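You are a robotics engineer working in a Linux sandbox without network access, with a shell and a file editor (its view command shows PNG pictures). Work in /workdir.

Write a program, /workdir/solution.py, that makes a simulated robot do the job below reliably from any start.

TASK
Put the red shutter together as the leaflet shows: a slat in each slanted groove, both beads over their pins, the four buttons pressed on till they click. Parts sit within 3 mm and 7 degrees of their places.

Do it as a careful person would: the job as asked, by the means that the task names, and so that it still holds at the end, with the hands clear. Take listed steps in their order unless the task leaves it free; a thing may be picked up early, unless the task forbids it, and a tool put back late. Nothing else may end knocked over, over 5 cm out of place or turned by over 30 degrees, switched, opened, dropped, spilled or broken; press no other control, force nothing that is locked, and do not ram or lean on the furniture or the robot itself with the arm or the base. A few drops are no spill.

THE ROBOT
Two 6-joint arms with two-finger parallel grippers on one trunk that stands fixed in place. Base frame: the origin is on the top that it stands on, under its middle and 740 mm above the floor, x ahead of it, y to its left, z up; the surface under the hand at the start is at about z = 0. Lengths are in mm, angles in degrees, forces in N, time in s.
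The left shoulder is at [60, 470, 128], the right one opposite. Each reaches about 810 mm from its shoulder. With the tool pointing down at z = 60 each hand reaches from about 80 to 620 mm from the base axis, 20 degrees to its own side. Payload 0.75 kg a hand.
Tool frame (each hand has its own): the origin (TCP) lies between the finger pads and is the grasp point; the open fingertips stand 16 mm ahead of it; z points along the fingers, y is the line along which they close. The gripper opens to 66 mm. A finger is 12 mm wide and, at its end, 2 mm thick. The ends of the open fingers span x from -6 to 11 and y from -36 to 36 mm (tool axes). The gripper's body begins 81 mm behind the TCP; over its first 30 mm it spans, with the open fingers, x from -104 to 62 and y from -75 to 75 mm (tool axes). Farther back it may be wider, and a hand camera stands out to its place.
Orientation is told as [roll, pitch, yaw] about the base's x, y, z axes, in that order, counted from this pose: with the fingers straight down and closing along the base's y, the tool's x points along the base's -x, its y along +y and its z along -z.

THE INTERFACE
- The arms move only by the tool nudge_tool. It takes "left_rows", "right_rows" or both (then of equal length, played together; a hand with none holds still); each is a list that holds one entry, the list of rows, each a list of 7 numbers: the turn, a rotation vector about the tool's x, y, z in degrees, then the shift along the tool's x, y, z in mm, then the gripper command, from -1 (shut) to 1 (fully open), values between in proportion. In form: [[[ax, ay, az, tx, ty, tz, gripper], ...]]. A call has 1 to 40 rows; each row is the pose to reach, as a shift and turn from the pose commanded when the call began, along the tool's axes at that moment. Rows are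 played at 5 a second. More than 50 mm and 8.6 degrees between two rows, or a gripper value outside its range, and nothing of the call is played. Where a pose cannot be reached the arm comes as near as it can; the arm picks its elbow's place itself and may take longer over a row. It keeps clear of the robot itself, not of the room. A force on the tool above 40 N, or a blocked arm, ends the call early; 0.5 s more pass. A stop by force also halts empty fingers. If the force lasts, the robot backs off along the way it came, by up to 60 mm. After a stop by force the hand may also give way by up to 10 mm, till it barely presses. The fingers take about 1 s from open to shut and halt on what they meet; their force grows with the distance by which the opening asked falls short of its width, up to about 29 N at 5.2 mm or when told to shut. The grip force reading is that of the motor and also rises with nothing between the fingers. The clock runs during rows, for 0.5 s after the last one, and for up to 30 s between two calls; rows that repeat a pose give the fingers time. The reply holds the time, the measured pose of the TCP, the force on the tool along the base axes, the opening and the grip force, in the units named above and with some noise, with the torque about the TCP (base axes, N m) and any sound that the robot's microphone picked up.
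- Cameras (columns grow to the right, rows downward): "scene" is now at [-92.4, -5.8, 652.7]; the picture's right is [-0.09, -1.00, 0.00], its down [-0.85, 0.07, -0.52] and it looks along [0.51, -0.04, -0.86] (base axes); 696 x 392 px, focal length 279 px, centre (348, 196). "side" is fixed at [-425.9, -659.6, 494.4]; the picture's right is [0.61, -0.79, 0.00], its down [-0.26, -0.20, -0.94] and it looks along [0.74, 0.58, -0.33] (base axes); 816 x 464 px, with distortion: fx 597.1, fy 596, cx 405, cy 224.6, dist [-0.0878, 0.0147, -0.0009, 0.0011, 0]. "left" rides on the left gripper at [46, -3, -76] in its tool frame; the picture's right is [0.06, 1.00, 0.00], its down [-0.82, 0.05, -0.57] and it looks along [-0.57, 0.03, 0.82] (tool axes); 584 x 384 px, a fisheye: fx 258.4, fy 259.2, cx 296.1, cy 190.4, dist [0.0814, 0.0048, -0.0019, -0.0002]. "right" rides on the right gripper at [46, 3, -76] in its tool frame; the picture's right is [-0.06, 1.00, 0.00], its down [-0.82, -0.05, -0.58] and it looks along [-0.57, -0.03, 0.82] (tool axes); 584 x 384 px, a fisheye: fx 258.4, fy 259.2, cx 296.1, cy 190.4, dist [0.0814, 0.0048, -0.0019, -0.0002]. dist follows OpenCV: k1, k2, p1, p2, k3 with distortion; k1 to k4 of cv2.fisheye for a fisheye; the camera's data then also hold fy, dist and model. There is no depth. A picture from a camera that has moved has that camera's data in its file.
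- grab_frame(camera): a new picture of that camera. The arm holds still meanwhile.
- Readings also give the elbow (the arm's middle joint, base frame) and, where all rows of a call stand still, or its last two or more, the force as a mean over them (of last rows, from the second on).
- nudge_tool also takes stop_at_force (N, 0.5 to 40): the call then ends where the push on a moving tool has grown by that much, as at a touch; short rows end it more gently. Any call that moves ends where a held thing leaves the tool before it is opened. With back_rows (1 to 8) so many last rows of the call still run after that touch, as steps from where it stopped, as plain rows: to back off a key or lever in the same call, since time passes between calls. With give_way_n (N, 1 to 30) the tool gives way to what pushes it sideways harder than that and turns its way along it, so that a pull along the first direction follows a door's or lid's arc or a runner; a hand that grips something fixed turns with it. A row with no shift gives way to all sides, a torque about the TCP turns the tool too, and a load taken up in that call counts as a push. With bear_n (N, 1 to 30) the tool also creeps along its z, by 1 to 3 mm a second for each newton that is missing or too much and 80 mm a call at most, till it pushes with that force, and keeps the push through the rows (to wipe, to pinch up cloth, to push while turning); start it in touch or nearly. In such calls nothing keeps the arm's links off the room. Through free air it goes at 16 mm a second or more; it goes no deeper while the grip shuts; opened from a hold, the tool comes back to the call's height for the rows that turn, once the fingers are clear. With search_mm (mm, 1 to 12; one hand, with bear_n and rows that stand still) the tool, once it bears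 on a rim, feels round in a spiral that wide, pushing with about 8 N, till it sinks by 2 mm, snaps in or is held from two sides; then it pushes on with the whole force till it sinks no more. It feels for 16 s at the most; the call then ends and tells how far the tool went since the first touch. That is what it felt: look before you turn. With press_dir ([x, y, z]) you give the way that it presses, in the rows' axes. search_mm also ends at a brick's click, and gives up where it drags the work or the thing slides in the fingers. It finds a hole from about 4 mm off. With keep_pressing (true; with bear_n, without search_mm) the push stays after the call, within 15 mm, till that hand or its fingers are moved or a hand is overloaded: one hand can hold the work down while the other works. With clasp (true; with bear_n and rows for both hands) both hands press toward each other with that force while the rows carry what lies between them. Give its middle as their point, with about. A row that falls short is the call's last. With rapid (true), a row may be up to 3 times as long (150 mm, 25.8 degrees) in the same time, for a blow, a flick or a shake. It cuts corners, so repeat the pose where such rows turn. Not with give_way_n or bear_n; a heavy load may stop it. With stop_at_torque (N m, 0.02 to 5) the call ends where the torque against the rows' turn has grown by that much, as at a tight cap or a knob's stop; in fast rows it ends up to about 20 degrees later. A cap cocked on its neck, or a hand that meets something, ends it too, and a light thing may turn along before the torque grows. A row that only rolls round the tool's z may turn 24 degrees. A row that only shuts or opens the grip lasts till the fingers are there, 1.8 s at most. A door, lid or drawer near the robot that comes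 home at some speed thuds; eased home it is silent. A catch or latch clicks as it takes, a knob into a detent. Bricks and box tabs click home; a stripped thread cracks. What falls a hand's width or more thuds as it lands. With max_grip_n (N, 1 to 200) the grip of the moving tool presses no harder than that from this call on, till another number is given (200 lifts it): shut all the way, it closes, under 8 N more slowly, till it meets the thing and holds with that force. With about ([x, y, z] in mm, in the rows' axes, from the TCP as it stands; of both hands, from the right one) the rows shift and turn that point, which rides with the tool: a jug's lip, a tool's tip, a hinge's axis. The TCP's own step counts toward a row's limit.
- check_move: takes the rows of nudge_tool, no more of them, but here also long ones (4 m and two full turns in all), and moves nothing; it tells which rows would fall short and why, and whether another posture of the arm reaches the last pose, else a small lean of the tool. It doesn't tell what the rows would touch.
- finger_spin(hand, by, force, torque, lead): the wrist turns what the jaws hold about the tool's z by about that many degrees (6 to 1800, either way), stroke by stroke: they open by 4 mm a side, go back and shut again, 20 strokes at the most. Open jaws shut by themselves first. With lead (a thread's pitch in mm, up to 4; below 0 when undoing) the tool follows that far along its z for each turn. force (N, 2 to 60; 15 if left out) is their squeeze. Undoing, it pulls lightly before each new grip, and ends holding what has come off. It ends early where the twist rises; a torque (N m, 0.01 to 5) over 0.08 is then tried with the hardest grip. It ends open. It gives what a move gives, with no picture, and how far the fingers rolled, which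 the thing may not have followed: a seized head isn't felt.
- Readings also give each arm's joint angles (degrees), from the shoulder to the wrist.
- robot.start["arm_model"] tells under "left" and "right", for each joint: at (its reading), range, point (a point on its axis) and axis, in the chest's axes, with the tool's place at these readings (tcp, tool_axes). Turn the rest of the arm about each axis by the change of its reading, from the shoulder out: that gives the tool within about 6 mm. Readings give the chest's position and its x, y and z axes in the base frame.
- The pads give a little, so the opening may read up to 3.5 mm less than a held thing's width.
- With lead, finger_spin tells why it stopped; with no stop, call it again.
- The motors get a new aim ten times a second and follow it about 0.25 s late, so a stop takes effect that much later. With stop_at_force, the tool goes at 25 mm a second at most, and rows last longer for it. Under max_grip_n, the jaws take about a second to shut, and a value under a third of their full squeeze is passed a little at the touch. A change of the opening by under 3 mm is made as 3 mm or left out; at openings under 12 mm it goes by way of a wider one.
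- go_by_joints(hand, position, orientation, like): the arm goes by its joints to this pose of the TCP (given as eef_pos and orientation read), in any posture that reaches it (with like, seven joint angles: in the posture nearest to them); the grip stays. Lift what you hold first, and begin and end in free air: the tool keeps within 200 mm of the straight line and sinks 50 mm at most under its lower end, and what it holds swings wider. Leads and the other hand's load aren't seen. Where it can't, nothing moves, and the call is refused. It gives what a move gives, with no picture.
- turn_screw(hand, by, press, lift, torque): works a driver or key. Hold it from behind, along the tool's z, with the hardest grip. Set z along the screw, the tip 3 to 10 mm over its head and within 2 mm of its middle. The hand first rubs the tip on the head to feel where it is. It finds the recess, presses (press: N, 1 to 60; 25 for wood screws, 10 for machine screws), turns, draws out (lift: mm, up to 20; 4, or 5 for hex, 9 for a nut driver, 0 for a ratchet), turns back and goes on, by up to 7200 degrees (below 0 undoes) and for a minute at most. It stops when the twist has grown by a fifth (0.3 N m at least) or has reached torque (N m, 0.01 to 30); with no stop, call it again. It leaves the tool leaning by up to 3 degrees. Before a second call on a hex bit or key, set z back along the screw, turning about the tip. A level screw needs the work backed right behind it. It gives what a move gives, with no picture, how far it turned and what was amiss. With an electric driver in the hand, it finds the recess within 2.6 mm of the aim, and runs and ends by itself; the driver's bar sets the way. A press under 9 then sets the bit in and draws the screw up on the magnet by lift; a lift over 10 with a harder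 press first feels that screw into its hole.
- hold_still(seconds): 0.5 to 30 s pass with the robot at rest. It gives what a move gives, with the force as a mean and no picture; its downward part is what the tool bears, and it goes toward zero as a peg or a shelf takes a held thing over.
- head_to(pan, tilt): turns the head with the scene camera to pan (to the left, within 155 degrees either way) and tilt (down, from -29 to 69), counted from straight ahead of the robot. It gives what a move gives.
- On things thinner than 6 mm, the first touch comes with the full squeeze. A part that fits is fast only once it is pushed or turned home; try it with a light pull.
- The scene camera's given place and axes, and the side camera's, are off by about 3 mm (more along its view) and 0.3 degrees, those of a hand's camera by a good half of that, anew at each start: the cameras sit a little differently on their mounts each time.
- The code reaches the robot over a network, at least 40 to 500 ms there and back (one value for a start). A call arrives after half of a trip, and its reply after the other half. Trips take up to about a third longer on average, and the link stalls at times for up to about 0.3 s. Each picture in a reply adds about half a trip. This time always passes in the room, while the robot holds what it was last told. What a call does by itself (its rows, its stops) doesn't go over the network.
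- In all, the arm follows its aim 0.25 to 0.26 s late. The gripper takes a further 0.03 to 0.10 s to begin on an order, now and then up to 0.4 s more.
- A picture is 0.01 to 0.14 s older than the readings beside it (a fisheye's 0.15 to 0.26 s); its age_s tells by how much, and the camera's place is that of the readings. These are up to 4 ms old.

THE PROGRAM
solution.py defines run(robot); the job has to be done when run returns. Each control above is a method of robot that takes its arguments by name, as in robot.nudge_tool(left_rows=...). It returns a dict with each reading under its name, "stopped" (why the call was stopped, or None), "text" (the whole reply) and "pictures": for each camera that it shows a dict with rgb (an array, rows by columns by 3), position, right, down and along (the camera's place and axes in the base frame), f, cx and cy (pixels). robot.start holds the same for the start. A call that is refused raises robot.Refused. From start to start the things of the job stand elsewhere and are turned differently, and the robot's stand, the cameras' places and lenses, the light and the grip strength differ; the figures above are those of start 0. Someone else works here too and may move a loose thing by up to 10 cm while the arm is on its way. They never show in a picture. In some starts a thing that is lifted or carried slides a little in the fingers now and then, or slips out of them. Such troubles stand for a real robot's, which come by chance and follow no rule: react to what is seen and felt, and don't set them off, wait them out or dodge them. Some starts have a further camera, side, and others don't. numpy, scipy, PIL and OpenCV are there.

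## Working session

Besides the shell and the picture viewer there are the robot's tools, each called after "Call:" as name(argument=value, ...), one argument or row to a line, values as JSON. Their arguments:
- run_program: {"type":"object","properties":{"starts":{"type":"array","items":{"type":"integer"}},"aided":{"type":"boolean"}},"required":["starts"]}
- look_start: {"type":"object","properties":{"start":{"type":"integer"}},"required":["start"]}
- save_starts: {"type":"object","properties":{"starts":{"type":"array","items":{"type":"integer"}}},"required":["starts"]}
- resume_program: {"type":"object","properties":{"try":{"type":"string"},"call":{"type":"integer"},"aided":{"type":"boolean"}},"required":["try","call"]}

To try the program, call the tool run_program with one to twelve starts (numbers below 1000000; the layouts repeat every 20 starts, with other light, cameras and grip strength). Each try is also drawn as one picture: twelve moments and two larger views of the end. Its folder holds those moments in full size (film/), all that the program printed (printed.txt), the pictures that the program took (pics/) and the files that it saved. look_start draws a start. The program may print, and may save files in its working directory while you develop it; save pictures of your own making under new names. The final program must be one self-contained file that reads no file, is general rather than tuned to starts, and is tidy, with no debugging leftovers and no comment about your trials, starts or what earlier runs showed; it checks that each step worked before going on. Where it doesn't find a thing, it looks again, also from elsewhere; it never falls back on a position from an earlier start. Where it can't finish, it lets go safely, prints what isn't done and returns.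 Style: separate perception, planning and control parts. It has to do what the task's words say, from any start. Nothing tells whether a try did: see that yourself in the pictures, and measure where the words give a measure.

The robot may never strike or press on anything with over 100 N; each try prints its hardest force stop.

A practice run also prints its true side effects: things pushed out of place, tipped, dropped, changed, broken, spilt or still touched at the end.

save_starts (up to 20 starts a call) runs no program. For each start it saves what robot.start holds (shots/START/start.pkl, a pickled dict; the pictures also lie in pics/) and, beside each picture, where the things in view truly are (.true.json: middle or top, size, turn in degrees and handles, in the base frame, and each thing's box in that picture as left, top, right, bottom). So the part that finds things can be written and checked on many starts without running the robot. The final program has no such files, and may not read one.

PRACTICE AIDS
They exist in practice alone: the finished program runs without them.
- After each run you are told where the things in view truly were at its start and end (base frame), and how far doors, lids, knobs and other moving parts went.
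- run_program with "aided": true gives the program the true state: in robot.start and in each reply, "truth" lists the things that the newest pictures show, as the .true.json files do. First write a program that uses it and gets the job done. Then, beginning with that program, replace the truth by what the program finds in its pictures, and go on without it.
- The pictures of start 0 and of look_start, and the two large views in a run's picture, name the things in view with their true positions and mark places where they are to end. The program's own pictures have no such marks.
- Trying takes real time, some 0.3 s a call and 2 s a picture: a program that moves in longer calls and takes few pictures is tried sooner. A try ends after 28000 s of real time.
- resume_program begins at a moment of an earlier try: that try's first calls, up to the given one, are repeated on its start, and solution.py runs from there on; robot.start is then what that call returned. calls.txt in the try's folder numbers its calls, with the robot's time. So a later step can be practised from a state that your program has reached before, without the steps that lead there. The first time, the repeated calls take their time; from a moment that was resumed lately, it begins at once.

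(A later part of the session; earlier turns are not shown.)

```bash
cd /workdir; cat src/00_head.py src/a_geometry.py src/b_parts.py src/c_vision.py
```

```text
import copy
import functools
import itertools

import cv2
import numpy as np
from scipy.spatial.transform import Rotation
from scipy.stats import qmc

# ============================== geometry ==============================

X, Y, Z = np.eye(3)
DOWN = np.diag([-1.0, 1.0, -1.0])       # tool axes with the fingers straight down


def pose(position=(0, 0, 0), turn=(0, 0, 0)):
    """4 x 4 transform from a shift and a rotation vector in degrees."""
    out = np.eye(4)
    out[:3, :3] = cv2.Rodrigues(np.radians(np.asarray(turn, float)))[0]
    out[:3, 3] = position
    return out


def turned(vector):
    return pose(turn=vector)


def from_axes(rotation, position):
    out = np.eye(4)
    u, _, v = np.linalg.svd(np.asarray(rotation, float))
    out[:3, :3], out[:3, 3] = u @ v, position
    return out


def tool_pose(position, angles=(0, 0, 0)):
    """Tool pose from a position and [roll, pitch, yaw] as the robot tells them."""
    return from_axes(Rotation.from_euler("xyz", angles, degrees=True).as_matrix() @ DOWN, position)


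def inv(t):
    out = np.eye(4)
    out[:3, :3] = t[:3, :3].T
    out[:3, 3] = -t[:3, :3].T @ t[:3, 3]
    return out


def apply(t, points):
    return np.asarray(points, float) @ t[:3, :3].T + t[:3, 3]


def turn_of(t):
    return Rotation.from_matrix(t[:3, :3]).as_rotvec(degrees=True)


def gap(a, b):
    """Shift and turn that lead from pose a to pose b, along the axes that both are given in."""
    return np.r_[b[:3, 3] - a[:3, 3], turn_of(b @ inv(a))]


def nudged(t, step):
    """Pose t after the shift and turn that gap() tells."""
    out = turned(step[3:]) @ t
    out[:3, 3] = t[:3, 3] + step[:3]
    return out


def shifted(t, shift):
    return pose(shift) @ t


def lifted(place, by):
    return place @ pose((0, 0, by))


def unit(v):
    v = np.asarray(v, float)
    return v / np.maximum(np.linalg.norm(v, axis=-1, keepdims=True), 1e-9)


def norm(v):
    return float(np.linalg.norm(v))


def heading(t):
    return float(np.degrees(np.arctan2(t[1, 0], t[0, 0])))


def box_distance(local, half):
    over = np.abs(local) - half
    return np.linalg.norm(np.maximum(over, 0), axis=-1) + np.minimum(over.max(-1), 0)


class Box:
    """A block: the pose of its middle and its size."""

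    def __init__(self, place, size):
        self.place, self.half = place, np.asarray(size, float) / 2

    @staticmethod
    def between(low, high):
        low, high = np.minimum(low, high), np.maximum(low, high)
        return Box(pose((low + high) / 2), high - low)

    def moved(self, t):
        return Box(t @ self.place, 2 * self.half)

    def grown(self, by):
        return Box(self.place, 2 * (self.half + by))

    def distance(self, points):
        return box_distance(apply(inv(self.place), points), self.half)

    def surface(self, spacing):
        steps = [np.linspace(-1, 1, 1 + int(np.ceil(2 * h / spacing))) for h in self.half]
        grid = np.stack(np.meshgrid(*steps), -1).reshape(-1, 3)
        return apply(self.place, grid[np.abs(grid).max(1) == 1] * self.half)

    def hides(self, points, eye):
        """Whether the block lies between each point and the eye."""
        back = inv(self.place)
        start = apply(back, points)
        way = apply(back, eye) - start
        way = np.where(np.abs(way) < 1e-9, 1e-9, way)
        a, b = (-self.half - start) / way, (self.half - start) / way
        enter, leave = np.minimum(a, b).max(-1), np.maximum(a, b).min(-1)
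        return (enter < leave) & (leave > 0) & (enter < 1)



# ============================== the kit ==============================
# Frame axes: origin on the table under its middle, y along it and away from the heart, z up.
# A part's axes: origin in its middle, x along it, z up as it is to be taken.

FRAME_TOP, FRAME_FOOT = 51.0, 9.0
SLANT = 30.0
MOUTHS = -119.4 + 33.0 * np.arange(9)
SLAT = np.array([158.0, 7.0, 36.0])
BEAD = np.array([350.0, 27.0, 9.0])
BUTTON = np.array([18.0, 18.0, 16.0])
STILE, PIN_SPAN, PIN_TOP = 86.5, 130.0, 70.0
COMB_FLOOR, REST_TOP = 6.0, 12.0
GROOVE_DEPTH = 21.8                     # down the slant, from a groove's mouth to the middle of its slat

SIZES = {"slat": SLAT, "bead": BEAD, "button": BUTTON}
COUNTS = {"slat": 9, "bead": 2, "button": 4}

GROOVES = [pose((0, y, FRAME_TOP), (SLANT, 0, 0)) @ pose((0, 0, -GROOVE_DEPTH)) for y in MOUTHS]
BEAD_SEATS = [pose((s * STILE, 0, FRAME_TOP + BEAD[2] / 2), (0, 0, 90)) for s in (1, -1)]
BUTTON_SEATS = [pose((s * STILE, t * PIN_SPAN, FRAME_TOP + BEAD[2] + BUTTON[2] / 2)) for s in (1, -1) for t in (-1, 1)]

SEATS = {"slat": GROOVES, "bead": BEAD_SEATS, "button": BUTTON_SEATS}

FRAME_BLOCKS = [Box.between((70 * s, -200, FRAME_FOOT), (100 * s, 200, FRAME_TOP)) for s in (1, -1)] + [
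    Box.between((-70, -200, FRAME_FOOT), (70, -135.5, FRAME_TOP)),
    Box.between((-70, 180.4, FRAME_FOOT), (70, 200, FRAME_TOP))]
PINS = [Box(pose((*seat[:2, 3], (FRAME_TOP + PIN_TOP) / 2)), (6, 6, PIN_TOP - FRAME_TOP)) for seat in BUTTON_SEATS]
JIG = [block for s in (1, -1) for block in (Box.between((-113, 166 * s, 0), (113, 200 * s, 27)),
                                            Box.between((-32, 200 * s, 0), (32, 213 * s, 27)))]
STANDS = {"slat": [Box.between((-62, -22, -24), (62, 22, -4))],       # what a part waits on, in its own axes
          "bead": [Box.between((80 * s, -28, -16), (94 * s, 28, -4.5)) for s in (1, -1)], "button": []}
LEAFLET = Box(pose((193, 0, 135), (0, 29, 0)), (6, 414, 310))       # it stands somewhere along y

# ============================== perception ==============================

GAMMA = 1.5


class View:
    """A picture with its camera's lens and the place that the robot gives for it."""

    def __init__(self, picture):
        self.rgb = cv2.GaussianBlur(np.asarray(picture["rgb"], np.float32) ** GAMMA, (0, 0), 0.6) ** (1 / GAMMA)
        self.size = np.array(self.rgb.shape[1::-1])
        self.focal = np.array([picture["f"], picture.get("fy", picture["f"])], float)
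        self.centre = np.array([picture["cx"], picture["cy"]], float) - 0.5
        self.fisheye = picture.get("model") == "fisheye"
        self.k = np.r_[picture.get("dist", []), np.zeros(4)][:4]
        axes = np.array([picture["right"], picture["down"], picture["along"]], float).T
        self.place = from_axes(axes, picture["position"])
        self.fingers_in_front = True        # whether black means a finger that hides things

    def bend(self, t):
        t2, k = t * t, self.k
        return 1 + t2 * (k[0] + t2 * (k[1] + t2 * (k[2] + t2 * k[3])))

    def pixels(self, points):
        """Where points, given in the camera's axes, show."""
        if self.fisheye:
            off = np.hypot(points[..., 0], points[..., 1]) + 1e-9
            angle = np.minimum(np.arctan2(off, points[..., 2]), 1.6)
            scale = angle * self.bend(angle) / off
        else:
            scale = 1 / np.maximum(points[..., 2], 1e-3)
        return points[..., :2] * scale[..., None] * self.focal + self.centre

    def rays(self, pixels):
        flat = (np.asarray(pixels, float) - self.centre) / self.focal
        off = np.linalg.norm(flat, axis=-1, keepdims=True) + 1e-9
        angle = off if self.fisheye else np.arctan(off)
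        for _ in range(10 if self.fisheye else 0):
            angle = off / self.bend(angle)
        return np.concatenate([flat / off * np.sin(angle), np.cos(angle)], -1)

    def on_level(self, pixels, height, place):
        """The points at that height which show at these pixels, with the camera at place."""
        way = self.rays(pixels) @ place[:3, :3].T
        return place[:3, 3] + way * ((height - place[2, 3]) / np.minimum(way[..., 2:], -1e-3))

    def shows(self, pixels, margin=4):
        inside = ((pixels > margin) & (pixels < self.size - 1 - margin)).all(-1)
        if self.fisheye:
            inside &= np.linalg.norm(pixels - self.centre, axis=-1) < 0.5 * self.size[0] - margin
        return inside

    def colours(self, pixels):
        flat = pixels.reshape(-1, pixels.shape[-2], 2).astype(np.float32)
        out = cv2.remap(self.rgb, flat, None, cv2.INTER_LINEAR, borderMode=cv2.BORDER_REPLICATE)
        return out.reshape(pixels.shape[:-1] + (3,))


def ramp(value, low, high):
    return np.clip((value - low) / (high - low), 0, 1)


def red(c):
    return ramp((c[..., 0] - 2 * c[..., 1] + c[..., 2]) / (c[..., 0] + 40), 0.08, 0.2) * ramp(c[..., 0], 35, 55) \
        * ramp(c[..., 0] - c[..., 2], 15, 35)


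def green(c):
    return ramp((2 * c[..., 1] - c[..., 0] - c[..., 2]) / (c[..., 1] + 30), 0.07, 0.14) \
        * ramp(c[..., 1] - c[..., 0], 0, 8)


def pale(c):
    top = c.max(-1)
    return (1 - ramp((top - c.min(-1)) / (top + 10), 0.3, 0.42)) * ramp(top, 70, 100) * (1 - green(c))


def black(c):
    tint = np.maximum(1.6 * (c[..., 0] - c[..., 1]), 4 * (c[..., 1] - np.maximum(c[..., 0], c[..., 2])))
    return 1 - ramp(np.maximum(c.max(-1), tint + 15), 55, 75)


def edge(a, b, first, second, smooth=False):
    """Sample points along a straight edge, each with its direction and the normals of its two faces."""
    a, b = np.asarray(a, float), np.asarray(b, float)
    trim = min(1.5 / norm(b - a), 0.3)
    return [(a + t * (b - a), unit(b - a), unit(first), unit(second), np.full(3, smooth))
            for t in np.linspace(trim, 1 - trim, max(4, int(norm(b - a) / 4)))]


def rim(middle, radius, count, first, second, smooth=False):
    """Sample points round a level circle between two faces, whose normals rise by these angles from outward."""
    outs = [np.array([np.cos(a), np.sin(a), 0]) for a in np.arange(count) * 2 * np.pi / count]
    normal = lambda out, rise: out * np.cos(np.radians(rise)) + Z * np.sin(np.radians(rise))
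    return [(middle + radius * out, np.cross(Z, out), normal(out, first), normal(out, second), np.full(3, smooth)) for out in outs]


class Shape:
    """A solid's edges, its paint, and the blocks of it that may hide an edge."""

    def __init__(self, edges, paint, solids=()):
        self.points, self.along, self.first, self.second, smooth = np.concatenate(edges).transpose(1, 0, 2)
        self.edge = np.repeat(np.arange(len(edges)), [len(samples) for samples in edges])
        self.smooth, self.paint, self.solids = smooth[:, 0] > 0, paint, list(solids)

    def visible(self, view, seen, blockers):
        """Edge points in view, for the pose `seen` in the camera's axes: index, pixel, outward normal, crease."""
        eye = inv(seen)[:3, 3]
        sight = unit(eye - self.points)
        one, two = (sight * self.first).sum(1), (sight * self.second).sum(1)
        pixels = view.pixels(apply(seen, self.points))
        keep = np.where(self.smooth, one * two < 0, np.maximum(one, two) > 0.1) & view.shows(pixels)
        lifted = self.points + 0.3 * (self.first + self.second)
        for box in self.solids + [b.moved(inv(seen)) for b in blockers]:
            keep[keep] = ~box.hides(lifted[keep], eye)
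        index = np.flatnonzero(keep)
        own = np.where(((one > 0.1) | (one > two))[index, None], self.first[index], self.second[index])
        other = self.first[index] + self.second[index] - own
        inward = own * (own * other).sum(1, keepdims=True) - other
        tangent = unit(view.pixels(apply(seen, self.points[index] + 0.2 * self.along[index])) - pixels[index])
        normal = tangent[:, ::-1] * [1, -1]
        side = view.pixels(apply(seen, self.points[index] + 0.2 * inward)) - pixels[index]
        normal *= -np.sign((side * normal).sum(1, keepdims=True))
        return index, pixels[index], normal, np.minimum(one, two)[index] > 0


def find_edges(view, pixels, normals, crease, paint, reach):
    """Searches along each normal for where the paint ends: offset in pixels, found, hidden by a finger."""
    steps = np.arange(-reach - 2.5, reach + 2.6, 0.5)
    strip = view.colours(pixels[:, None] + normals[:, None] * steps[:, None])
    inner = (strip[:, 0:-10] + strip[:, 1:-9] + strip[:, 2:-8]) / 3
    outer = (strip[:, 8:-2] + strip[:, 9:-1] + strip[:, 10:]) / 3
    change = inner - outer
    light = strip ** GAMMA
    slope = ((light[:, 4:-6] - light[:, 6:-4]) * unit(change)).sum(-1)
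    offsets = steps[5:-5]
    score = np.minimum(np.linalg.norm(change, axis=-1), 90) * paint(inner) * (1 - black(outer) * view.fingers_in_front)
    score *= np.where(crease[:, None], change.sum(-1) > 0, 1)
    if reach > 6:
        score *= np.where(crease[:, None], 1, 1 - 0.6 * paint(outer))
    score *= 1 - 0.5 * (offsets / reach) ** 2
    peak = (slope[:, 1:-1] >= slope[:, :-2]) & (slope[:, 1:-1] > slope[:, 2:])
    best = (score[:, 1:-1] * peak).argmax(1) + 1
    row = np.arange(len(best))
    before, at, after = slope[row, best - 1], slope[row, best], slope[row, best + 1]
    fine = 0.25 * (before - after) / np.minimum(before - 2 * at + after, -1e-6)
    found = (score[row, best] > 16) & peak[row, best - 1]
    middle = len(offsets) // 2
    hidden = np.maximum(black(inner[:, middle]), black(outer[:, middle])) * view.fingers_in_front > 0.5
    return offsets[best] + np.clip(fine, -0.3, 0.3), found, hidden


class Fit:
    """A pose in the camera's axes, with how well the picture bears it out."""

    def __init__(self, seen, count, share, covariance):
        self.seen, self.count, self.share, self.covariance = seen, count, share, covariance


def fit_shape(view, shape, seen, spread, reaches=(8, 5, 3, 2), pivot=None, blockers=()):
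    """Moves the shape from the pose `seen` till its edges lie on the picture's.

    spread holds the uncertainty of that pose: three shifts and three turns in the axes `pivot`."""
    pivot = np.eye(4) if pivot is None else pivot
    local, state, weight = inv(pivot) @ seen, np.zeros(6), 1 / np.asarray(spread, float) ** 2
    placed = lambda s: pivot @ pose(s[:3], s[3:]) @ local
    for reach in reaches:
        index, pixels, normals, crease = shape.visible(view, placed(state), blockers)
        if len(index) < 6:
            return Fit(seen, 0, 0.0, np.diag(1 / weight))
        offsets, found, hidden = find_edges(view, pixels, normals, crease, shape.paint, reach)
        points, normals = shape.points[index[found]], normals[found]
        marks = pixels[found] + normals * offsets[found, None]
        misfit = lambda s: ((view.pixels(apply(placed(s), points)) - marks) * normals).sum(1)
        for scale in (reach / 2, reach / 4, reach / 5):
            errors = misfit(state)
            slopes = np.stack([(misfit(state + 0.01 * d) - errors) / 0.01 for d in np.eye(6)], 1)
            trust = 1 / (1 + (errors / scale) ** 2) ** 2 / (0.5 * reach) ** 2
            information = slopes.T @ (slopes * trust[:, None]) + np.diag(weight)
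            state = state - np.linalg.solve(information, slopes.T @ (errors * trust) + weight * state)
    matched = index[found][np.abs(misfit(state)) < 0.8]
    hits, tests = (np.bincount(shape.edge[i], minlength=shape.edge[-1] + 1) for i in (matched, index[found | ~hidden]))
    votes = np.minimum(tests, 6)
    share = (votes * hits / np.maximum(tests, 1)).sum() / max(votes.sum(), 1)
    return Fit(placed(state), len(matched), share, np.linalg.inv(information))
```

```bash
cd /workdir; cat src/d_shapes.py src/d_x_search.py src/d_y_bench.py
```

```text
def frame_shape():
    top, foot, edges = FRAME_TOP, FRAME_FOOT, []
    outer, inner, deep, first, last = 99.65, 70.27, 80.18, -135.5, 180.4
    for s in (1, -1):
        edges += [((outer * s, -200, top), (outer * s, 200, top), Z, s * X),
                  ((outer * s, -165, foot), (outer * s, 165, foot), -Z, s * X),
                  ((-outer, 199.7 * s, top), (outer, 199.7 * s, top), Z, s * Y),
                  ((inner * s, first, foot), (inner * s, 160, foot), -Z, -s * X)]
        corners = np.r_[first, np.c_[MOUTHS - 6.5, MOUTHS + 6.5].ravel(), last]
        edges += [((inner * s, a, top), (inner * s, b, top), Z, -s * X) for a, b in corners.reshape(-1, 2)]
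        for y in MOUTHS:
            edges += [((inner * s, y - 6.5, top), (deep * s, y - 6.5, top), Z, Y + Z),
                      ((inner * s, y + 6.5, top), (deep * s, y + 6.5, top), Z, -Y),
                      ((deep * s, y - 6.5, top), (deep * s, y + 6.5, top), Z, -s * X)]
    edges += [((-inner, first, top), (inner, first, top), Z, Y), ((-inner, last, top), (inner, last, top), Z, -Y),
              ((-inner, first, foot), (inner, first, foot), -Z, Y)]
    return Shape([edge(*e) for e in edges], red, FRAME_BLOCKS)


def top_edges(size):
    half = np.asarray(size) / 2
    return [edge((Z + out - along) * half, (Z + out + along) * half, Z, out) for out, along in ((X, Y), (-X, Y), (Y, X), (-Y, X))]


FRAME_SHAPE = frame_shape()
SLAT_SHAPE = Shape(top_edges(SLAT), pale)
BEAD_SHAPE = Shape(top_edges(BEAD - [0.5, 0.5, 0]) + [rim(X * s * PIN_SPAN + Z * 4.5, 3.6, 16, 90, 180) for s in (1, -1)], red)
CAP_SHAPE = Shape([rim(Z * 8, 7.85, 36, 90, 9)], pale)
BUTTON_SHAPE = Shape([rim(Z * 8, 7.8, 48, 90, 9, True) + rim(Z * 1.5, 8.7, 48, 9, 0, True), rim(-Z * 8, 8.3, 48, 0, -90, True)], pale)
SHAPES = {"slat": [SLAT_SHAPE], "bead": [BEAD_SHAPE], "button": [BUTTON_SHAPE, CAP_SHAPE]}

class Plan:
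    """A picture redrawn as seen from straight above, for one height: a square of the table."""

    def __init__(self, view, middle, side, height, step, ignored=()):
        self.middle, self.step, self.height = np.asarray(middle, float)[:2], step, height
        self.count = int(side / step) // 2 * 2 + 1
        spread = (np.arange(self.count) - self.count // 2) * step
        x, y = np.meshgrid(self.middle[0] + spread, self.middle[1] + spread)
        self.points = np.stack([x, y, np.full_like(x, height)], -1)
        local = apply(inv(view.place), self.points)
        pixels = view.pixels(local)
        self.rgb = view.colours(pixels)
        self.known = (view.shows(pixels, 1) & (local[..., 2] > 0)) * (1 - black(self.rgb))
        floor = view.place[:3, 3] + (self.points - view.place[:3, 3]) * view.place[2, 3] / (view.place[2, 3] - height)
        for block in ignored:
            self.known[block.hides(floor, view.place[:3, 3])] = 0

    def turned(self, image, yaw):
        turn = cv2.getRotationMatrix2D((self.count // 2,) * 2, float(yaw), 1)
        return cv2.warpAffine(np.float32(image), turn, (self.count, self.count))

    def place(self, row, column, yaw):
        offset = (np.array([column, row]) - self.count // 2) * self.step
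        return pose((*self.middle, self.height), (0, 0, yaw)) @ pose((*offset, 0))

    def mean(self, image, length, width, ahead=0.0, aside=0.0):
        """At each place, the mean over a strip that lies ahead of it and aside."""
        size = tuple(int(max(1, round(s / self.step)) // 2 * 2 + 1) for s in (length, width))
        shift = (-int(round(aside / self.step)), -int(round(ahead / self.step)))
        return np.roll(cv2.blur(image, size, borderType=cv2.BORDER_CONSTANT), shift, (0, 1))

    def bars(self, value, length, width, margin, least, yaws=range(-90, 90, 3)):
        """Bars of this size within which the value is higher than all round: their poses, best first."""
        found = []
        for yaw in yaws:
            known, image = self.turned(self.known, yaw), self.turned(value * self.known, yaw)
            strip = lambda *s: (self.mean(image, *s) + 1e-4) / (self.mean(known, *s) + 1e-2)
            thirds = [strip(length / 3, 0.6 * width, a * length / 3) for a in (-1, 0, 1)]
            inside = (np.minimum.reduce(thirds) + sum(thirds) / 3) / 2
            sides = np.maximum(*[strip(length, 4, 0, s * (width / 2 + margin)) for s in (1, -1)])
            ends = sum(strip(12, 0.6 * width, s * (length / 2 + 8)) for s in (1, -1)) / 2
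            score = inside - 0.75 * sides - 0.25 * ends
            peaks = (score > least) & (score >= cv2.dilate(score, np.ones((7, 15))))
            found += [(score[r, c], self.place(r, c, yaw)) for r, c in np.argwhere(peaks)]
        kept = []
        for score, place in sorted(found, key=lambda item: -item[0]):
            apart = [np.abs(apply(inv(other), place[:3, 3])) for _, other in kept]
            if all(a[0] > 0.8 * length or a[1] > width / 2 + 12 for a in apart):
                kept.append((score, place))
        return kept

    def dots(self, value, least):
        """Round spots of a button's size within which the value is higher than all round, best first."""
        reach = int(22 / self.step)
        radius = np.hypot(*np.mgrid[-reach:reach + 1, -reach:reach + 1]) * self.step
        over = lambda image, mask: cv2.filter2D(np.float32(image), -1, np.float32(mask / mask.sum()))
        ring = (radius > 16) & (radius < 21)
        score = over(value * self.known, radius < 9) - over(value * self.known, ring) / (over(self.known, ring) + 1e-3)
        plain = over(np.maximum(green(self.rgb), red(self.rgb)) * self.known, ring) > 0.55 * over(self.known, ring) + 0.1
        peaks = (score > least) & (score >= cv2.dilate(score, np.uint8(radius < 15))) & plain
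        return sorted(((score[r, c], self.place(r, c, 0)) for r, c in np.argwhere(peaks)), key=lambda item: -item[0])


def whiteness(rgb):
    return np.log(np.clip(rgb.min(-1), 60, None) / 60) * (1 - red(rgb))


def spot_frame(view):
    """The frame's rough pose: the best place for a red ring with a broad end."""
    plan, best = Plan(view, (330, 0), 1000, FRAME_TOP, 4), (0, None)
    for yaw in range(-21, 22, 3):
        paint = plan.turned(red(plan.rgb), yaw)
        ring = [plan.mean(paint, 24, 390, s * 85, 0) for s in (1, -1)]
        ring += [plan.mean(paint, 140, 56, 0, -168), plan.mean(paint, 140, 14, 0, 190)]
        around = [plan.mean(paint, 12, 390, 110, 0), plan.mean(paint, 70, 280, -30, 22)]
        around += [plan.mean(paint, 190, 16, 0, s * 212) for s in (1, -1)]
        score = (sum(ring) - sum(around)) / 4
        row, column = np.unravel_index(score.argmax(), score.shape)
        if score[row, column] > best[0]:
            best = (score[row, column], shifted(plan.place(row, column, yaw), -Z * FRAME_TOP))
    return best


def spot_leaflet(view, frame):
    """The leaflet, which stands behind the frame: a block round the best place for a pale sheet."""
    shifts, half = np.arange(-500, 501, 5.0), int(LEAFLET.half[1] / 5)
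    y, z = np.meshgrid(shifts, np.linspace(-70, 145, 30))
    pixels = view.pixels(apply(inv(view.place) @ frame @ LEAFLET.place, np.stack([0 * y, y, z], -1)))
    shown = view.shows(pixels)
    profile = (pale(view.colours(pixels)) * shown).sum(0) / (shown.sum(0) + 1)
    window = np.r_[-np.ones(8), np.ones(8), np.full(2 * half - 15, 0.3), np.ones(8), -np.ones(8)]
    shift = shifts[np.convolve(profile, window, "same").argmax()]
    return Box(frame @ shifted(LEAFLET.place, Y * shift), 2 * LEAFLET.half + Y * 20)

CONVINCING, LIKELY = 0.8, 0.7        # shares of a shape's edges that a picture bears out


def fit_in(view, shape, place, spread, reaches, blockers=(), pivot=None, tries=1):
    """Fits a shape from a guess in the base frame, and from other starts round it till one is convincing.

    The spread counts along the axes of the pivot, or else of the guess."""
    back = inv(view.place)
    pivot, blockers = back @ (place if pivot is None else pivot), [block.moved(back) for block in blockers]
    best = fit_shape(view, shape, back @ place, spread, reaches, pivot, blockers)
    for i, start in enumerate(qmc.Halton(6, scramble=False).random(tries)[1:]):
        if best.share >= CONVINCING:
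            break
        step = (2 * start - 1) * np.asarray(spread) * (1.5 + 2.5 * i / tries)
        fit = fit_shape(view, shape, pivot @ pose(step[:3], step[3:]) @ inv(pivot) @ back @ place, spread, reaches, pivot, blockers)
        if fit.share * min(fit.count, 30) > best.share * min(best.count, 30):
            best = fit
    best.place = view.place @ best.seen
    return best


class Part:
    """A loose part: its kind, where it was last seen, and the seat that it has been put in."""

    def __init__(self, kind, place):
        self.kind, self.place, self.seat = kind, place, None

    def block(self):
        return Box(self.place, SIZES[self.kind])


class Bench:
    """What is known of the things on the table, and how pictures keep that up to date."""

    def __init__(self, view, arms):
        self.arms, self.parts, self.stands = arms, [], []
        self.feet, self.post = robot_feet([arm.chain for arm in arms]), rod(Z * 90, view.place[:3, 3], 50)
        self.frame = self.leaflet = self.calibration = None

    def find_frame(self, view):
        score, rough = spot_frame(view)
        if score < 0.5:
            return False
        fit = fit_in(view, FRAME_SHAPE, rough, [6, 6, 3, 0.4, 0.4, 2], (5, 3, 2))
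        if fit.share < 0.5:
            return False
        self.frame = pose((*fit.place[:2, 3], 0), (0, 0, heading(fit.place)))
        self.leaflet = spot_leaflet(view, self.frame)
        self.calibration = Calibration(self.arms, self.frame)
        return True

    def resting(self, without=()):
        return [p for p in self.parts if p not in without and all(p is not arm.part for arm in self.arms)]

    def loose(self, kind):
        return [p for p in self.resting() if p.kind == kind and p.seat is None]

    def lacking(self, kind):
        return COUNTS[kind] - sum(part.kind == kind for part in self.parts)

    def frame_blocks(self, grown=0.0):
        return [block.moved(self.frame).grown(grown) for block in FRAME_BLOCKS]

    def obstacles(self, without=()):
        fixed = self.feet + self.stands + [self.post, self.leaflet] + [block.moved(self.frame) for block in PINS + JIG]
        return fixed + self.frame_blocks() + [p.block() for p in self.resting(without)]

    def blockers(self, arm, view, without=None):
        """What may hide an edge from this hand's camera."""
        out = [p.block().grown(0.8) for p in self.resting([without])]
        if arm.part and arm.part is not without:
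            out.append(Box(view.tool @ arm.held, SIZES[arm.part.kind]).grown(2))
        return out

    def see_frame(self, arm, view):
        """The frame's pose as this picture has it, or None; the calibration learns from it."""
        blockers = self.blockers(arm, view)
        if self.calibration.count(arm) < 4:
            fit = fit_in(view, FRAME_SHAPE, self.frame, [5, 5, 5, 3, 3, 3], (30, 22, 15, 10, 6, 4, 3, 2), blockers, view.place, 20)
            fits = [fit_in(view, FRAME_SHAPE, fit.place @ pose(Y * grooves * (MOUTHS[1] - MOUTHS[0])), [5, 5, 5, 3, 3, 3],
                           (6, 4, 3, 2), blockers, view.place) for grooves in (-2, -1, 0, 1, 2)]
            fit = max(fits, key=lambda fit: fit.count)
        else:
            fit = fit_in(view, FRAME_SHAPE, self.frame, [1.5, 1.5, 1.5, 0.4, 0.4, 0.4], (8, 5, 3, 2), blockers, view.place, 12)
        if fit.share < LIKELY or fit.count < 60:
            return None
        self.calibration.learn_frame(arm, view.joints, fit)
        arm.locate(view)
        self.frame = self.calibration.frame()
        return view.place @ fit.seen

    def see_loose(self, arm, view, part):
        """Finds a part near where it was last seen."""
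        blockers = self.blockers(arm, view, part) + self.frame_blocks()
        spread = [5, 5, 1, 0.7, 0.3, 2] if part.kind != "button" else [6, 6, 0.7, 0.3, 0.3, 0.1]
        fit = fit_in(view, SHAPES[part.kind], part.place, spread, (14, 10, 7, 5, 3, 2), blockers, tries=30)
        if fit.share < LIKELY or fit.count < 20:
            return False
        part.place = fit.place
        return True

    def see_held(self, arm, view):
        """Finds how the part sits in the fingers."""
        fit = fit_in(view, SHAPES[arm.part.kind], view.tool @ arm.held, [3, 1.5, 3, 0.2, 2.5, 0.5], (14, 10, 7, 5, 3, 2),
                     pivot=view.tool, tries=40)
        if fit.share < LIKELY or fit.count < 20:
            return False
        if arm.part.kind == "slat":
            self.calibration.learn_grip(arm, fit.seen)
        arm.held = arm.chain.mount @ fit.seen
        return True

    def see_seated(self, arm, view, part, seat):
        """The part's pose in the axes of the seat that it should be in, or None."""
        frame = self.see_frame(arm, view)
        target = (self.frame if frame is None else frame) @ seat
        fit = fit_in(view, SHAPES[part.kind], target, [1, 1, 4, 1, 1, 0.3], (10, 7, 5, 3, 2),
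                     self.blockers(arm, view, part) + self.frame_blocks(-1)[2:], tries=20)
        return inv(target) @ fit.place if fit.share > LIKELY and fit.count > 20 else None

    def spot(self, view, kind, middle, side, step):
        """Rough poses, best first, of what looks like a loose part in a square of the table."""
        ignored = [self.leaflet, Box.between((-104, -204, 0), (104, 204, PIN_TOP)).moved(self.frame)] + self.feet
        if kind == "slat":
            plan = Plan(view, middle, side, COMB_FLOOR + SLAT[2], step, ignored)
            found = plan.bars(whiteness(plan.rgb), SLAT[0], SLAT[1], 5, 0.22)
        elif kind == "bead":
            plan = Plan(view, middle, side, REST_TOP + BEAD[2], step, ignored)
            found = plan.bars(red(plan.rgb), BEAD[0], BEAD[1], 11, 0.6)
        else:
            plan = Plan(view, middle, side, 10, step, ignored + [p.block().grown(5) for p in self.loose("slat")])
            found = [(score, shifted(place, Z * (BUTTON[2] - 10))) for score, place in plan.dots(whiteness(plan.rgb), 0.3)]
        return [Part(kind, lifted(place, -SIZES[kind][2] / 2)) for _, place in found]

    def is_new(self, part):
        return all(p.block().distance(part.place[:3, 3]) > 8 for p in self.resting())

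    def hints(self, view, kind):
        """What the scene camera takes for loose parts that are not known yet."""
        fit = fit_in(view, FRAME_SHAPE, self.frame, [4, 4, 4, 0.4, 0.4, 0.4], (5, 3, 2),
                     [p.block() for p in self.resting() if p.seat is not None], view.place)
        if fit.share > 0.5:
            view.place = self.frame @ inv(fit.seen)
        found = self.spot(view, kind, (250, 0), 1200, 3 if kind == "bead" else 2)
        return [part for part in found if -150 < part.place[0, 3] < 700]

    def find(self, arm, view, kind, near):
        """Adds the parts of this kind that a hand's picture shows near a place."""
        for part in self.spot(view, kind, near, 640 if kind == "bead" else 460, 1.5)[:10]:
            if self.lacking(kind) and self.is_new(part) and self.see_loose(arm, view, part) and self.is_new(part):
                self.parts.append(part)
                self.stands += [block.moved(part.place) for block in STANDS[kind]]
```

```bash
cd /workdir; cat src/e_kinematics.py src/f_planning.py src/f_z_plans.py
```

```text
# ============================== planning ==============================

JOINTS = [0, 1, 3, 4, 5, 6]                 # the readings hold a seventh joint that never moves


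class Chain:
    """Forward and inverse kinematics of one arm, in the base frame."""

    def __init__(self, model, chest, mount):
        self.home = np.array(model["at"])[JOINTS]
        self.limits = np.array(model["range"])[JOINTS]
        self.axes = unit(np.array(model["axis"])[JOINTS]) @ chest[:3, :3].T
        self.points = apply(chest, np.array(model["point"])[JOINTS])
        self.tool = chest @ from_axes(np.array(model["tool_axes"]).T, model["tcp"])
        self.shoulder, elbow, wrist = self.points[[1, 2, 4]]
        self.upper, self.fore, self.hand = norm(elbow - self.shoulder), norm(wrist - elbow), norm(self.tool[:3, 3] - wrist)
        self.home_fold = self.fold(wrist)
        self.offsets, self.stand, self.mount = np.zeros(6), np.eye(4), mount

    def corrected(self, errors):
        """This arm with errors in its joints' zeros, its camera's seat and its stand."""
        out = copy.copy(self)
        out.offsets, out.mount = errors[:6], self.mount @ pose(errors[6:9], errors[9:12])
        out.stand = pose(self.shoulder + errors[12:15], errors[15:18]) @ pose(-self.shoulder)
        return out

    def frames(self, q):
        """The tool's pose, and each joint's axis and a point on it."""
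        t, axes, points = self.stand, np.empty((6, 3)), np.empty((6, 3))
        for j, angle in enumerate(q + self.offsets - self.home):
            axes[j], points[j] = t[:3, :3] @ self.axes[j], apply(t, self.points[j])
            step = turned(self.axes[j] * angle)
            step[:3, 3] = self.points[j] - step[:3, :3] @ self.points[j]
            t = t @ step
        return t @ self.tool, axes, points

    def forward(self, q):
        return self.frames(q)[0]

    def jacobian(self, q):
        tool, axes, points = self.frames(q)
        return tool, np.vstack([np.radians(np.cross(axes, tool[:3, 3] - points)).T, axes.T])

    def fold(self, wrist):
        """Bearing, lean of the upper arm and bend of the elbow that bring the wrist to this point."""
        way = wrist - self.shoulder
        span = np.clip(norm(way), 30, self.upper + self.fore - 0.1)
        lean = np.arccos(way[2] / norm(way)) - np.arccos((self.upper ** 2 + span ** 2 - self.fore ** 2) / (2 * self.upper * span))
        bend = np.arccos((span ** 2 - self.upper ** 2 - self.fore ** 2) / (2 * self.upper * self.fore))
        return np.degrees([np.arctan2(way[1], way[0]) * np.sign(self.axes[0, 2]), lean, bend])

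    def posture(self, target):
        """Joint angles for this pose, with the elbow up and the wrist bent forward; or None."""
        wrist = apply(inv(self.stand) @ target, -Z * self.hand)
        if norm(wrist - self.shoulder) > self.upper + self.fore - 1:
            return None
        q = np.r_[self.home[:3] + self.fold(wrist) - self.home_fold, 0, 0, 0]
        straight, axes, _ = self.frames(q - self.offsets)
        signs = np.sign([axes[3] @ straight[:3, 2], axes[4] @ straight[:3, 1], axes[5] @ straight[:3, 2]])
        turn = Rotation.from_matrix(straight[:3, :3].T @ target[:3, :3] @ turned((0, 1e-3, 0))[:3, :3])
        q[3:] = turn.as_euler("ZYZ", degrees=True) * signs
        if q[4] < 0:
            q[3:] = q[3] + 180, -q[4], q[5] + 180
        return self.solve(target, (q - self.offsets + 180) % 360 - 180)

    def solve(self, target, q):
        """Joint angles near q that give this pose, or None."""
        q, scale = np.array(q, float), np.array([1, 1, 1, 4, 4, 4.0])
        for _ in range(25):
            tool, jacobian = self.jacobian(q)
            error = gap(tool, target) * scale
            if norm(error) < 0.01:
                return q
            jacobian = jacobian * scale[:, None]
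            step = np.linalg.solve(jacobian.T @ jacobian + 0.02 * np.eye(6), jacobian.T @ error)
            q += step * min(1, 15 / np.abs(step).max())
        return None

    def ease(self, q):
        """Degrees to the nearest joint limit, stretched elbow or straight wrist."""
        return min((q - self.limits[:, 0]).min(), (self.limits[:, 1] - q).min(),
                   q[2] - self.home[2] + self.home_fold[2] - 12, q[4] - 12)

    def loads(self, q):
        """Roughly the torque of the arm's weight about each joint, in N m."""
        tool, axes, points = self.frames(q)
        masses = [(1, 0.8, 0.3 * points[1] + 0.7 * points[2]), (2, 0.6, 0.5 * (points[2] + points[4])),
                  (4, 0.9, 0.5 * (points[4] + tool[:3, 3]))]
        out = np.zeros(6)
        for last, mass, place in masses:
            arms = np.cross(place - points[:last + 1], -Z * mass * 9.81e-3)
            out[:last + 1] += (arms * axes[:last + 1]).sum(1)
        return out


class Calibration:
    """How the arms truly stand against their readings, and where the frame is: learnt from the hands' pictures."""

    ARM_SPREAD = [2.5] * 6 + [1.5, 1.5, 2, 0.2, 0.2, 0.2] + [1.2, 1.2, 1.2, 0.2, 0.2, 0.01]
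    SPREAD = np.array(ARM_SPREAD * 2 + [5, 5, 0.4, 0.03, 0.03, 0.5])
    FLOOR = np.diag([0.35] * 3 + [0.07] * 3) ** 2

    def __init__(self, arms, frame):
        self.arms, self.first_frame = arms, frame
        self.values, self.sightings = np.zeros(len(self.SPREAD)), []

    def chain(self, arm, values):
        return arm.model.corrected(values[18 * self.arms.index(arm):][:18])

    def frame(self, values=None):
        return nudged(self.first_frame, (self.values if values is None else values)[-6:])

    def count(self, arm):
        return sum(sighting[0] is arm for sighting in self.sightings)

    def learn_grip(self, arm, seen):
        """A gripped part, seen at this pose from the camera, lies midway between the fingers."""
        self.learn(arm, lambda values: (self.chain(arm, values).mount @ seen)[1:2, 3] / 0.3)

    def learn_frame(self, arm, joints, fit):
        weight = np.linalg.inv(np.linalg.cholesky(fit.covariance + self.FLOOR))

        def misfit(values):
            chain = self.chain(arm, values)
            off = inv(chain.forward(joints) @ chain.mount) @ self.frame(values) @ inv(fit.seen)
            return weight @ np.r_[off[:3, 3], turn_of(off)]

        self.learn(arm, misfit)

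    def learn(self, arm, misfit):
        self.sightings.append([arm, misfit, None])
        young = self.count(arm) < 5
        for _ in range(3):
            information, pull = np.diag(self.SPREAD ** -2), self.values / self.SPREAD ** 2
            for sighting in self.sightings:
                errors = sighting[1](self.values)
                fresh = young and sighting[0] is arm
                if fresh or sighting[2] is None:
                    steps = 0.01 * np.eye(len(self.values))
                    sighting[2] = np.stack([sighting[1](self.values + step) - errors for step in steps], 1) / 0.01
                trust = 1 if fresh else 1 / (1 + errors @ errors / 60)
                information = information + trust * sighting[2].T @ sighting[2]
                pull = pull + trust * sighting[2].T @ errors
            self.values = self.values - np.linalg.solve(information, pull)
        for each in self.arms:
            each.chain = self.chain(each, self.values)


class Blocked(Exception):
    """A step cannot be done from here."""


class Missing(Blocked):
    """A part is not where it should be."""


def rod(a, b, width):
    along = unit(b - a)
    across = unit(np.cross(along, X if abs(along[2]) > 0.9 else Z))
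    return Box(from_axes(np.array([along, across, np.cross(along, across)]).T, (a + b) / 2), (norm(b - a), width, width))


HAND_BODY = [Box.between((-27, -76, -97), (27, 76, -68)),        # the fingers' rail, in the tool's axes
             Box.between((27, -9, -92), (62, 9, -68)),           # the camera
             Box.between((-104, -24, -142), (-27, 24, -90)),     # the bracket across from it
             Box.between((-40, -34, -230), (32, 34, -97))]       # the wrist


def finger_slices(opening, marks):
    """The fingers are wedges: for each, blocks between these distances from its tip."""
    return [Box.between((-4 - 0.42 * min(far, 58), s * opening / 2, 16 - near),
                        (8 + 0.48 * min(far, 58), s * (opening / 2 + min(2 + 0.43 * far, 25)), 16 - far))
            for s in (1, -1) for near, far in marks]


@functools.lru_cache(maxsize=None)
def hand_points(opening):
    slices = finger_slices(opening, [(s, s) for s in (0, 5, 10, 15, 21, 28, 36, 46, 58, 72)])
    return np.vstack([block.surface(16) for block in HAND_BODY + slices])


def arm_blocks(chain, q, opening):
    tool, _, points = chain.frames(q)
    hand = HAND_BODY + finger_slices(opening, ((0, 8), (8, 20), (20, 38), (38, 84)))
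    return [rod(points[1], points[2], 90), rod(points[2], points[4], 70)] + [block.moved(tool) for block in hand]


def pillar(foot, width, height):
    return [Box(pose(foot + Z * height / 2, (0, 0, yaw)), (width, 0.42 * width, height)) for yaw in (0, 45, 90, 135)]


def robot_feet(chains):
    """What the camera post and the arms stand on."""
    blocks = pillar(np.zeros(3), 104, 55) + [Box.between((-40, -40, 55), (40, 40, 115))]
    for chain in chains:
        blocks += pillar(chain.shoulder * [1, 1, 0], 204, 20) + pillar(chain.shoulder * [1, 1, 0], 135, 170)
    return blocks


class Space:
    """The room as one arm has to mind it, with this opening and this load (a block in the tool's axes)."""

    def __init__(self, chain, blocks, opening, load=None):
        self.chain = chain
        self.points = hand_points(round(opening))
        self.load = np.empty((0, 3)) if load is None else load.surface(12)
        self.back = np.array([inv(block.place) for block in blocks])
        self.half = np.array([block.half for block in blocks])

    def nearest(self, points, most=45.0):
        """How far these points are from the table and the nearest block."""
        middle = points.mean(0)
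        reach = np.linalg.norm(points - middle, axis=1).max() + most
        near = box_distance(self.back[:, :3, :3] @ middle + self.back[:, :3, 3], self.half) < reach
        local = points @ self.back[near, :3, :3].transpose(0, 2, 1) + self.back[near, None, :3, 3]
        return min(points[:, 2].min(), box_distance(local, self.half[near, None]).min(initial=most))

    def clearance(self, q, with_load=True):
        tool, _, joints = self.chain.frames(q)
        points = apply(tool, np.vstack([self.points, self.load]) if with_load else self.points)
        forearm = joints[2] + np.linspace(0, 1, 9)[:, None] * (joints[4] - joints[2])
        upper = rod(joints[1], joints[2], 80)
        return min(self.nearest(points), self.nearest(forearm, 77) - 32, upper.distance(points).min())

    def allows(self, tool, clearance, ease=4.0, with_load=True):
        """The posture for this pose if it is easy and clear enough, else None."""
        q = self.chain.posture(tool)
        return q if q is not None and self.chain.ease(q) >= ease and self.clearance(q, with_load) >= clearance else None

    def line(self, q, target, step=14.0):
        """Postures along the straight way from q to a pose, or None."""
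        begin = self.chain.forward(q)
        way, path = gap(begin, target), [q]
        count = int(np.ceil(max(norm(way[:3]) / step, norm(way[3:]) / 3, 1e-6)))
        for i in range(1, count + 1):
            q = self.chain.solve(nudged(begin, way * i / count), q)
            if q is None or self.chain.ease(q) < min(1, self.chain.ease(path[0]) - 1) or np.abs(q - path[-1]).max() > 20:
                return None
            path.append(q)
        return path

    @staticmethod
    def swing(a, b):
        return list(np.linspace(a, b, 2 + int(np.abs(b - a).max() / 2)))

    def is_clear(self, path, margin=16.0):
        """Whether the path keeps the margin, or near its ends at least as much room as they have."""
        places = np.array([self.chain.forward(q)[:3, 3] for q in path])
        ends = [self.clearance(path[i]) - 1.5 + 0.2 * np.maximum(np.linalg.norm(places - places[i], axis=1) - 25, 0)
                for i in (0, -1)]
        needed = np.minimum(margin, np.minimum(*ends))
        return all(self.clearance(q) >= least for q, least in zip(path, needed))

    def exits(self, q):
        """Ways out of a posture into freer air: none, or upward and toward the shoulder."""
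        yield [q]
        tool = self.chain.forward(q)
        inward = unit((self.chain.shoulder - tool[:3, 3]) * [1, 1, 0])
        for up, back in ((35, 0), (70, 0), (35, 50), (70, 60), (130, 30), (130, 120), (200, 100), (60, -80), (150, -100)):
            path = self.line(q, shifted(tool, Z * up + inward * back))
            if path and self.is_clear(path):
                yield path

    def route(self, q, goal, by_way_of):
        """A clear path between two postures."""
        direct = self.line(q, self.chain.forward(goal))
        if direct and np.abs(direct[-1] - goal).max() < 5 and self.is_clear(direct):
            return direct
        pairs = sorted(((a, b[::-1]) for b in list(self.exits(goal)) for a in list(self.exits(q))),
                       key=lambda pair: len(pair[0]) + len(pair[1]))
        for middle in [[]] + [[posture] for posture in by_way_of]:
            for out, into in pairs:
                stops = [out[-1]] + middle + [into[0]]
                across = [p for a, b in zip(stops, stops[1:]) for p in self.swing(a, b)]
                if self.is_clear(across):
                    return out + across + into
        raise Blocked("no clear way for the arm")


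OPENINGS = {"slat": 24.0, "bead": 35.0, "button": 34.0}       # the fingers as they come down on a part
RELEASES = {"slat": 14.0, "bead": 35.0, "button": 28.0}       # and as they let it go
LOOK_FROM, WIDE = 50.0, 66.0


def hold(kind, lean):
    """A part's pose in the tool's axes: fingers across its y, leaning so that they point toward its +x."""
    tips = {"slat": (-34, 0, -2), "bead": (-94, 0, -3.2), "button": (0.1 * lean, 0, -3.8 + 0.08 * abs(lean))}[kind]
    return inv(pose(tips, (0, -lean, 0)) @ tool_pose((0, 0, 0)) @ pose((-2, 0, -16)))


class Way:
    """How an arm holds a part at one place: the turn of the part's axes about their z, and the fingers' lean."""

    def __init__(self, arm, spin, lean, merit):
        self.arm, self.spin, self.lean, self.merit = arm, turned((0, 0, spin)), lean, merit


class Planner:
    """Chooses arms, grips and paths."""

    def __init__(self, bench):
        self.bench = bench

    def other(self, arm):
        return self.bench.arms[arm is self.bench.arms[0]]

    def space(self, arm, opening=None, without=(), alone=False):
        other, blocks = self.other(arm), self.bench.obstacles(without)
        if not alone:
            blocks += arm_blocks(other.chain, other.joints(), other.gap())
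        load = Box(arm.held, SIZES[arm.part.kind]) if arm.part else None
        return Space(arm.chain, blocks, arm.gap() if opening is None else opening, load)

    @staticmethod
    def rest(arm, ahead=210, out=0, height=230):
        x, y, _ = arm.chain.shoulder
        return arm.chain.posture(tool_pose((x + ahead, y + np.sign(y) * out, height)))

    def viewpoint(self, point, across):
        """An arm and a posture from which its camera sees this point, with the fingers' line near that direction."""
        arms = sorted(self.bench.arms, key=lambda arm: norm(arm.chain.shoulder - point))
        spaces = [self.space(arm, WIDE, alone=True) for arm in arms]
        for lean, distance in ((0, 190), (18, 190), (0, 140), (35, 170), (50, 150)):
            for arm, space in zip(arms, spaces):
                options = []
                for bearing, spin in itertools.product(range(0, 360 if lean else 1, 45), range(0, 360, 30)):
                    tool = pose(point, lean * turned((0, 0, bearing))[:3, 0]) @ tool_pose((0, 0, 0), (0, 0, spin)) @ pose((10, 0, -distance))
                    q = space.allows(tool, 25, 8)
                    if q is not None:
                        options.append((100 * abs(tool[:3, 1] @ across) - abs(q[5]) / 10, q))
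                if options:
                    return arm, max(options, key=lambda option: option[0])[1]
        raise Blocked("no arm can look there")

    @staticmethod
    def merit(space, tools, least):
        """How comfortable the worst of these poses is; None if one is out of reach or too tight."""
        worst = np.inf
        for tool in tools:
            q = space.chain.posture(tool)
            if q is None or space.chain.ease(q) < 3:
                return None
            clearance = space.clearance(q, with_load=False)
            if clearance < least:
                return None
            worst = min(worst, min(space.chain.ease(q), 20) + 3 * min(clearance, 4) - abs(q[5]) / 30)
        return worst

    def ways(self, arm, kind, place, opening, heights, without=()):
        """The best way for each lean in which this arm can hold a part at this place."""
        space, best = self.space(arm, opening, without, alone=True), {}
        spins = range(0, 360, 20) if kind == "button" else (0, 180)
        for lean in {"slat": (0, 10, 20), "bead": (0, 12), "button": (0, 14, 28, -14, -28)}[kind]:
            for spin in spins:
                tools = [lifted(place, h) @ turned((0, 0, spin)) @ inv(hold(kind, lean)) for h in heights]
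                merit = self.merit(space, tools, -4 if kind == "bead" else 0)
                if merit is not None and (lean not in best or merit - abs(lean) / 4 > best[lean].merit):
                    best[lean] = Way(arm, spin, lean, merit - abs(lean) / 4)
        return best

    def takes(self, arm, part):
        return self.ways(arm, part.kind, part.place, OPENINGS[part.kind], (0, LOOK_FROM), [part])

    def puts(self, arm, kind, seat):
        heights = {"slat": (24, 58), "bead": (3, 35), "button": (0, 30)}[kind]
        return self.ways(arm, kind, self.bench.frame @ seat, RELEASES[kind], heights)

    def options(self, kind, seats):
        """For each loose part and seat, the best take and put: by one arm if that can be, else by one each."""
        arms, table = self.bench.arms, {}
        puts = [[way for arm in arms for way in self.puts(arm, kind, seat).values()] for seat in seats]
        for part in self.bench.loose(kind):
            takes = [way for arm in arms for way in self.takes(arm, part).values()]
            for index, ends in enumerate(puts):
                pairs = [(a.merit + b.merit - (0 if a.arm is b.arm else 100), a, b) for a in takes for b in ends
                         if a.arm is not b.arm or a.lean == b.lean]
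                if pairs:
                    table[part, index] = max(pairs, key=lambda pair: pair[0])
        return table

    def choose(self, kind, seats):
        """The part, the seat, and the ways to take and put it, for the next step."""
        table, parts = self.options(kind, seats), self.bench.loose(kind)
        if not table:
            raise Missing(f"no {kind} in reach")
        best = (-np.inf, None)
        for order in itertools.permutations(parts + [None] * (len(seats) - len(parts)), len(seats)):
            pairs = [pair for pair in zip(order, range(len(seats))) if pair in table]
            total = sum(table[pair][0] + 1000 for pair in pairs)
            if pairs and total > best[0]:
                best = (total, pairs[0])
        part, index = best[1]
        return part, seats[index], table[part, index][1], table[part, index][2]

    def meeting(self, giver, taker, given, taken):
        """Where the giver is to show its part so that the taker can grip it; given and taken are its poses in their tools."""
        spaces, options = [self.space(arm, alone=True) for arm in (giver, taker)], []
        side = np.sign(giver.chain.shoulder[1])
        for x, z, spin in itertools.product((260, 320, 380), (210, 250, 300), range(0, 360, 30)):
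            place = pose((x, 0, z), (-90 * side, 0, 0)) @ turned((0, 0, spin))
            tools = [place @ inv(given), place @ inv(taken), place @ inv(taken) @ pose((0, 0, -LOOK_FROM))]
            postures = [arm.chain.posture(tool) for arm, tool in zip((giver, taker, taker), tools)]
            if all(q is not None and giver.chain.ease(q) > 15 for q in postures):
                twist = max(np.abs(q[[3, 5]]).max() for q in postures)
                options.append((z + 2 * twist, place, postures))
        for _, place, postures in sorted(options, key=lambda option: option[0]):
            if all(space.clearance(q) > 30 for space, q in zip(spaces + spaces[1:], postures)):
                return place
        raise Blocked("no place to pass the part from hand to hand")
```

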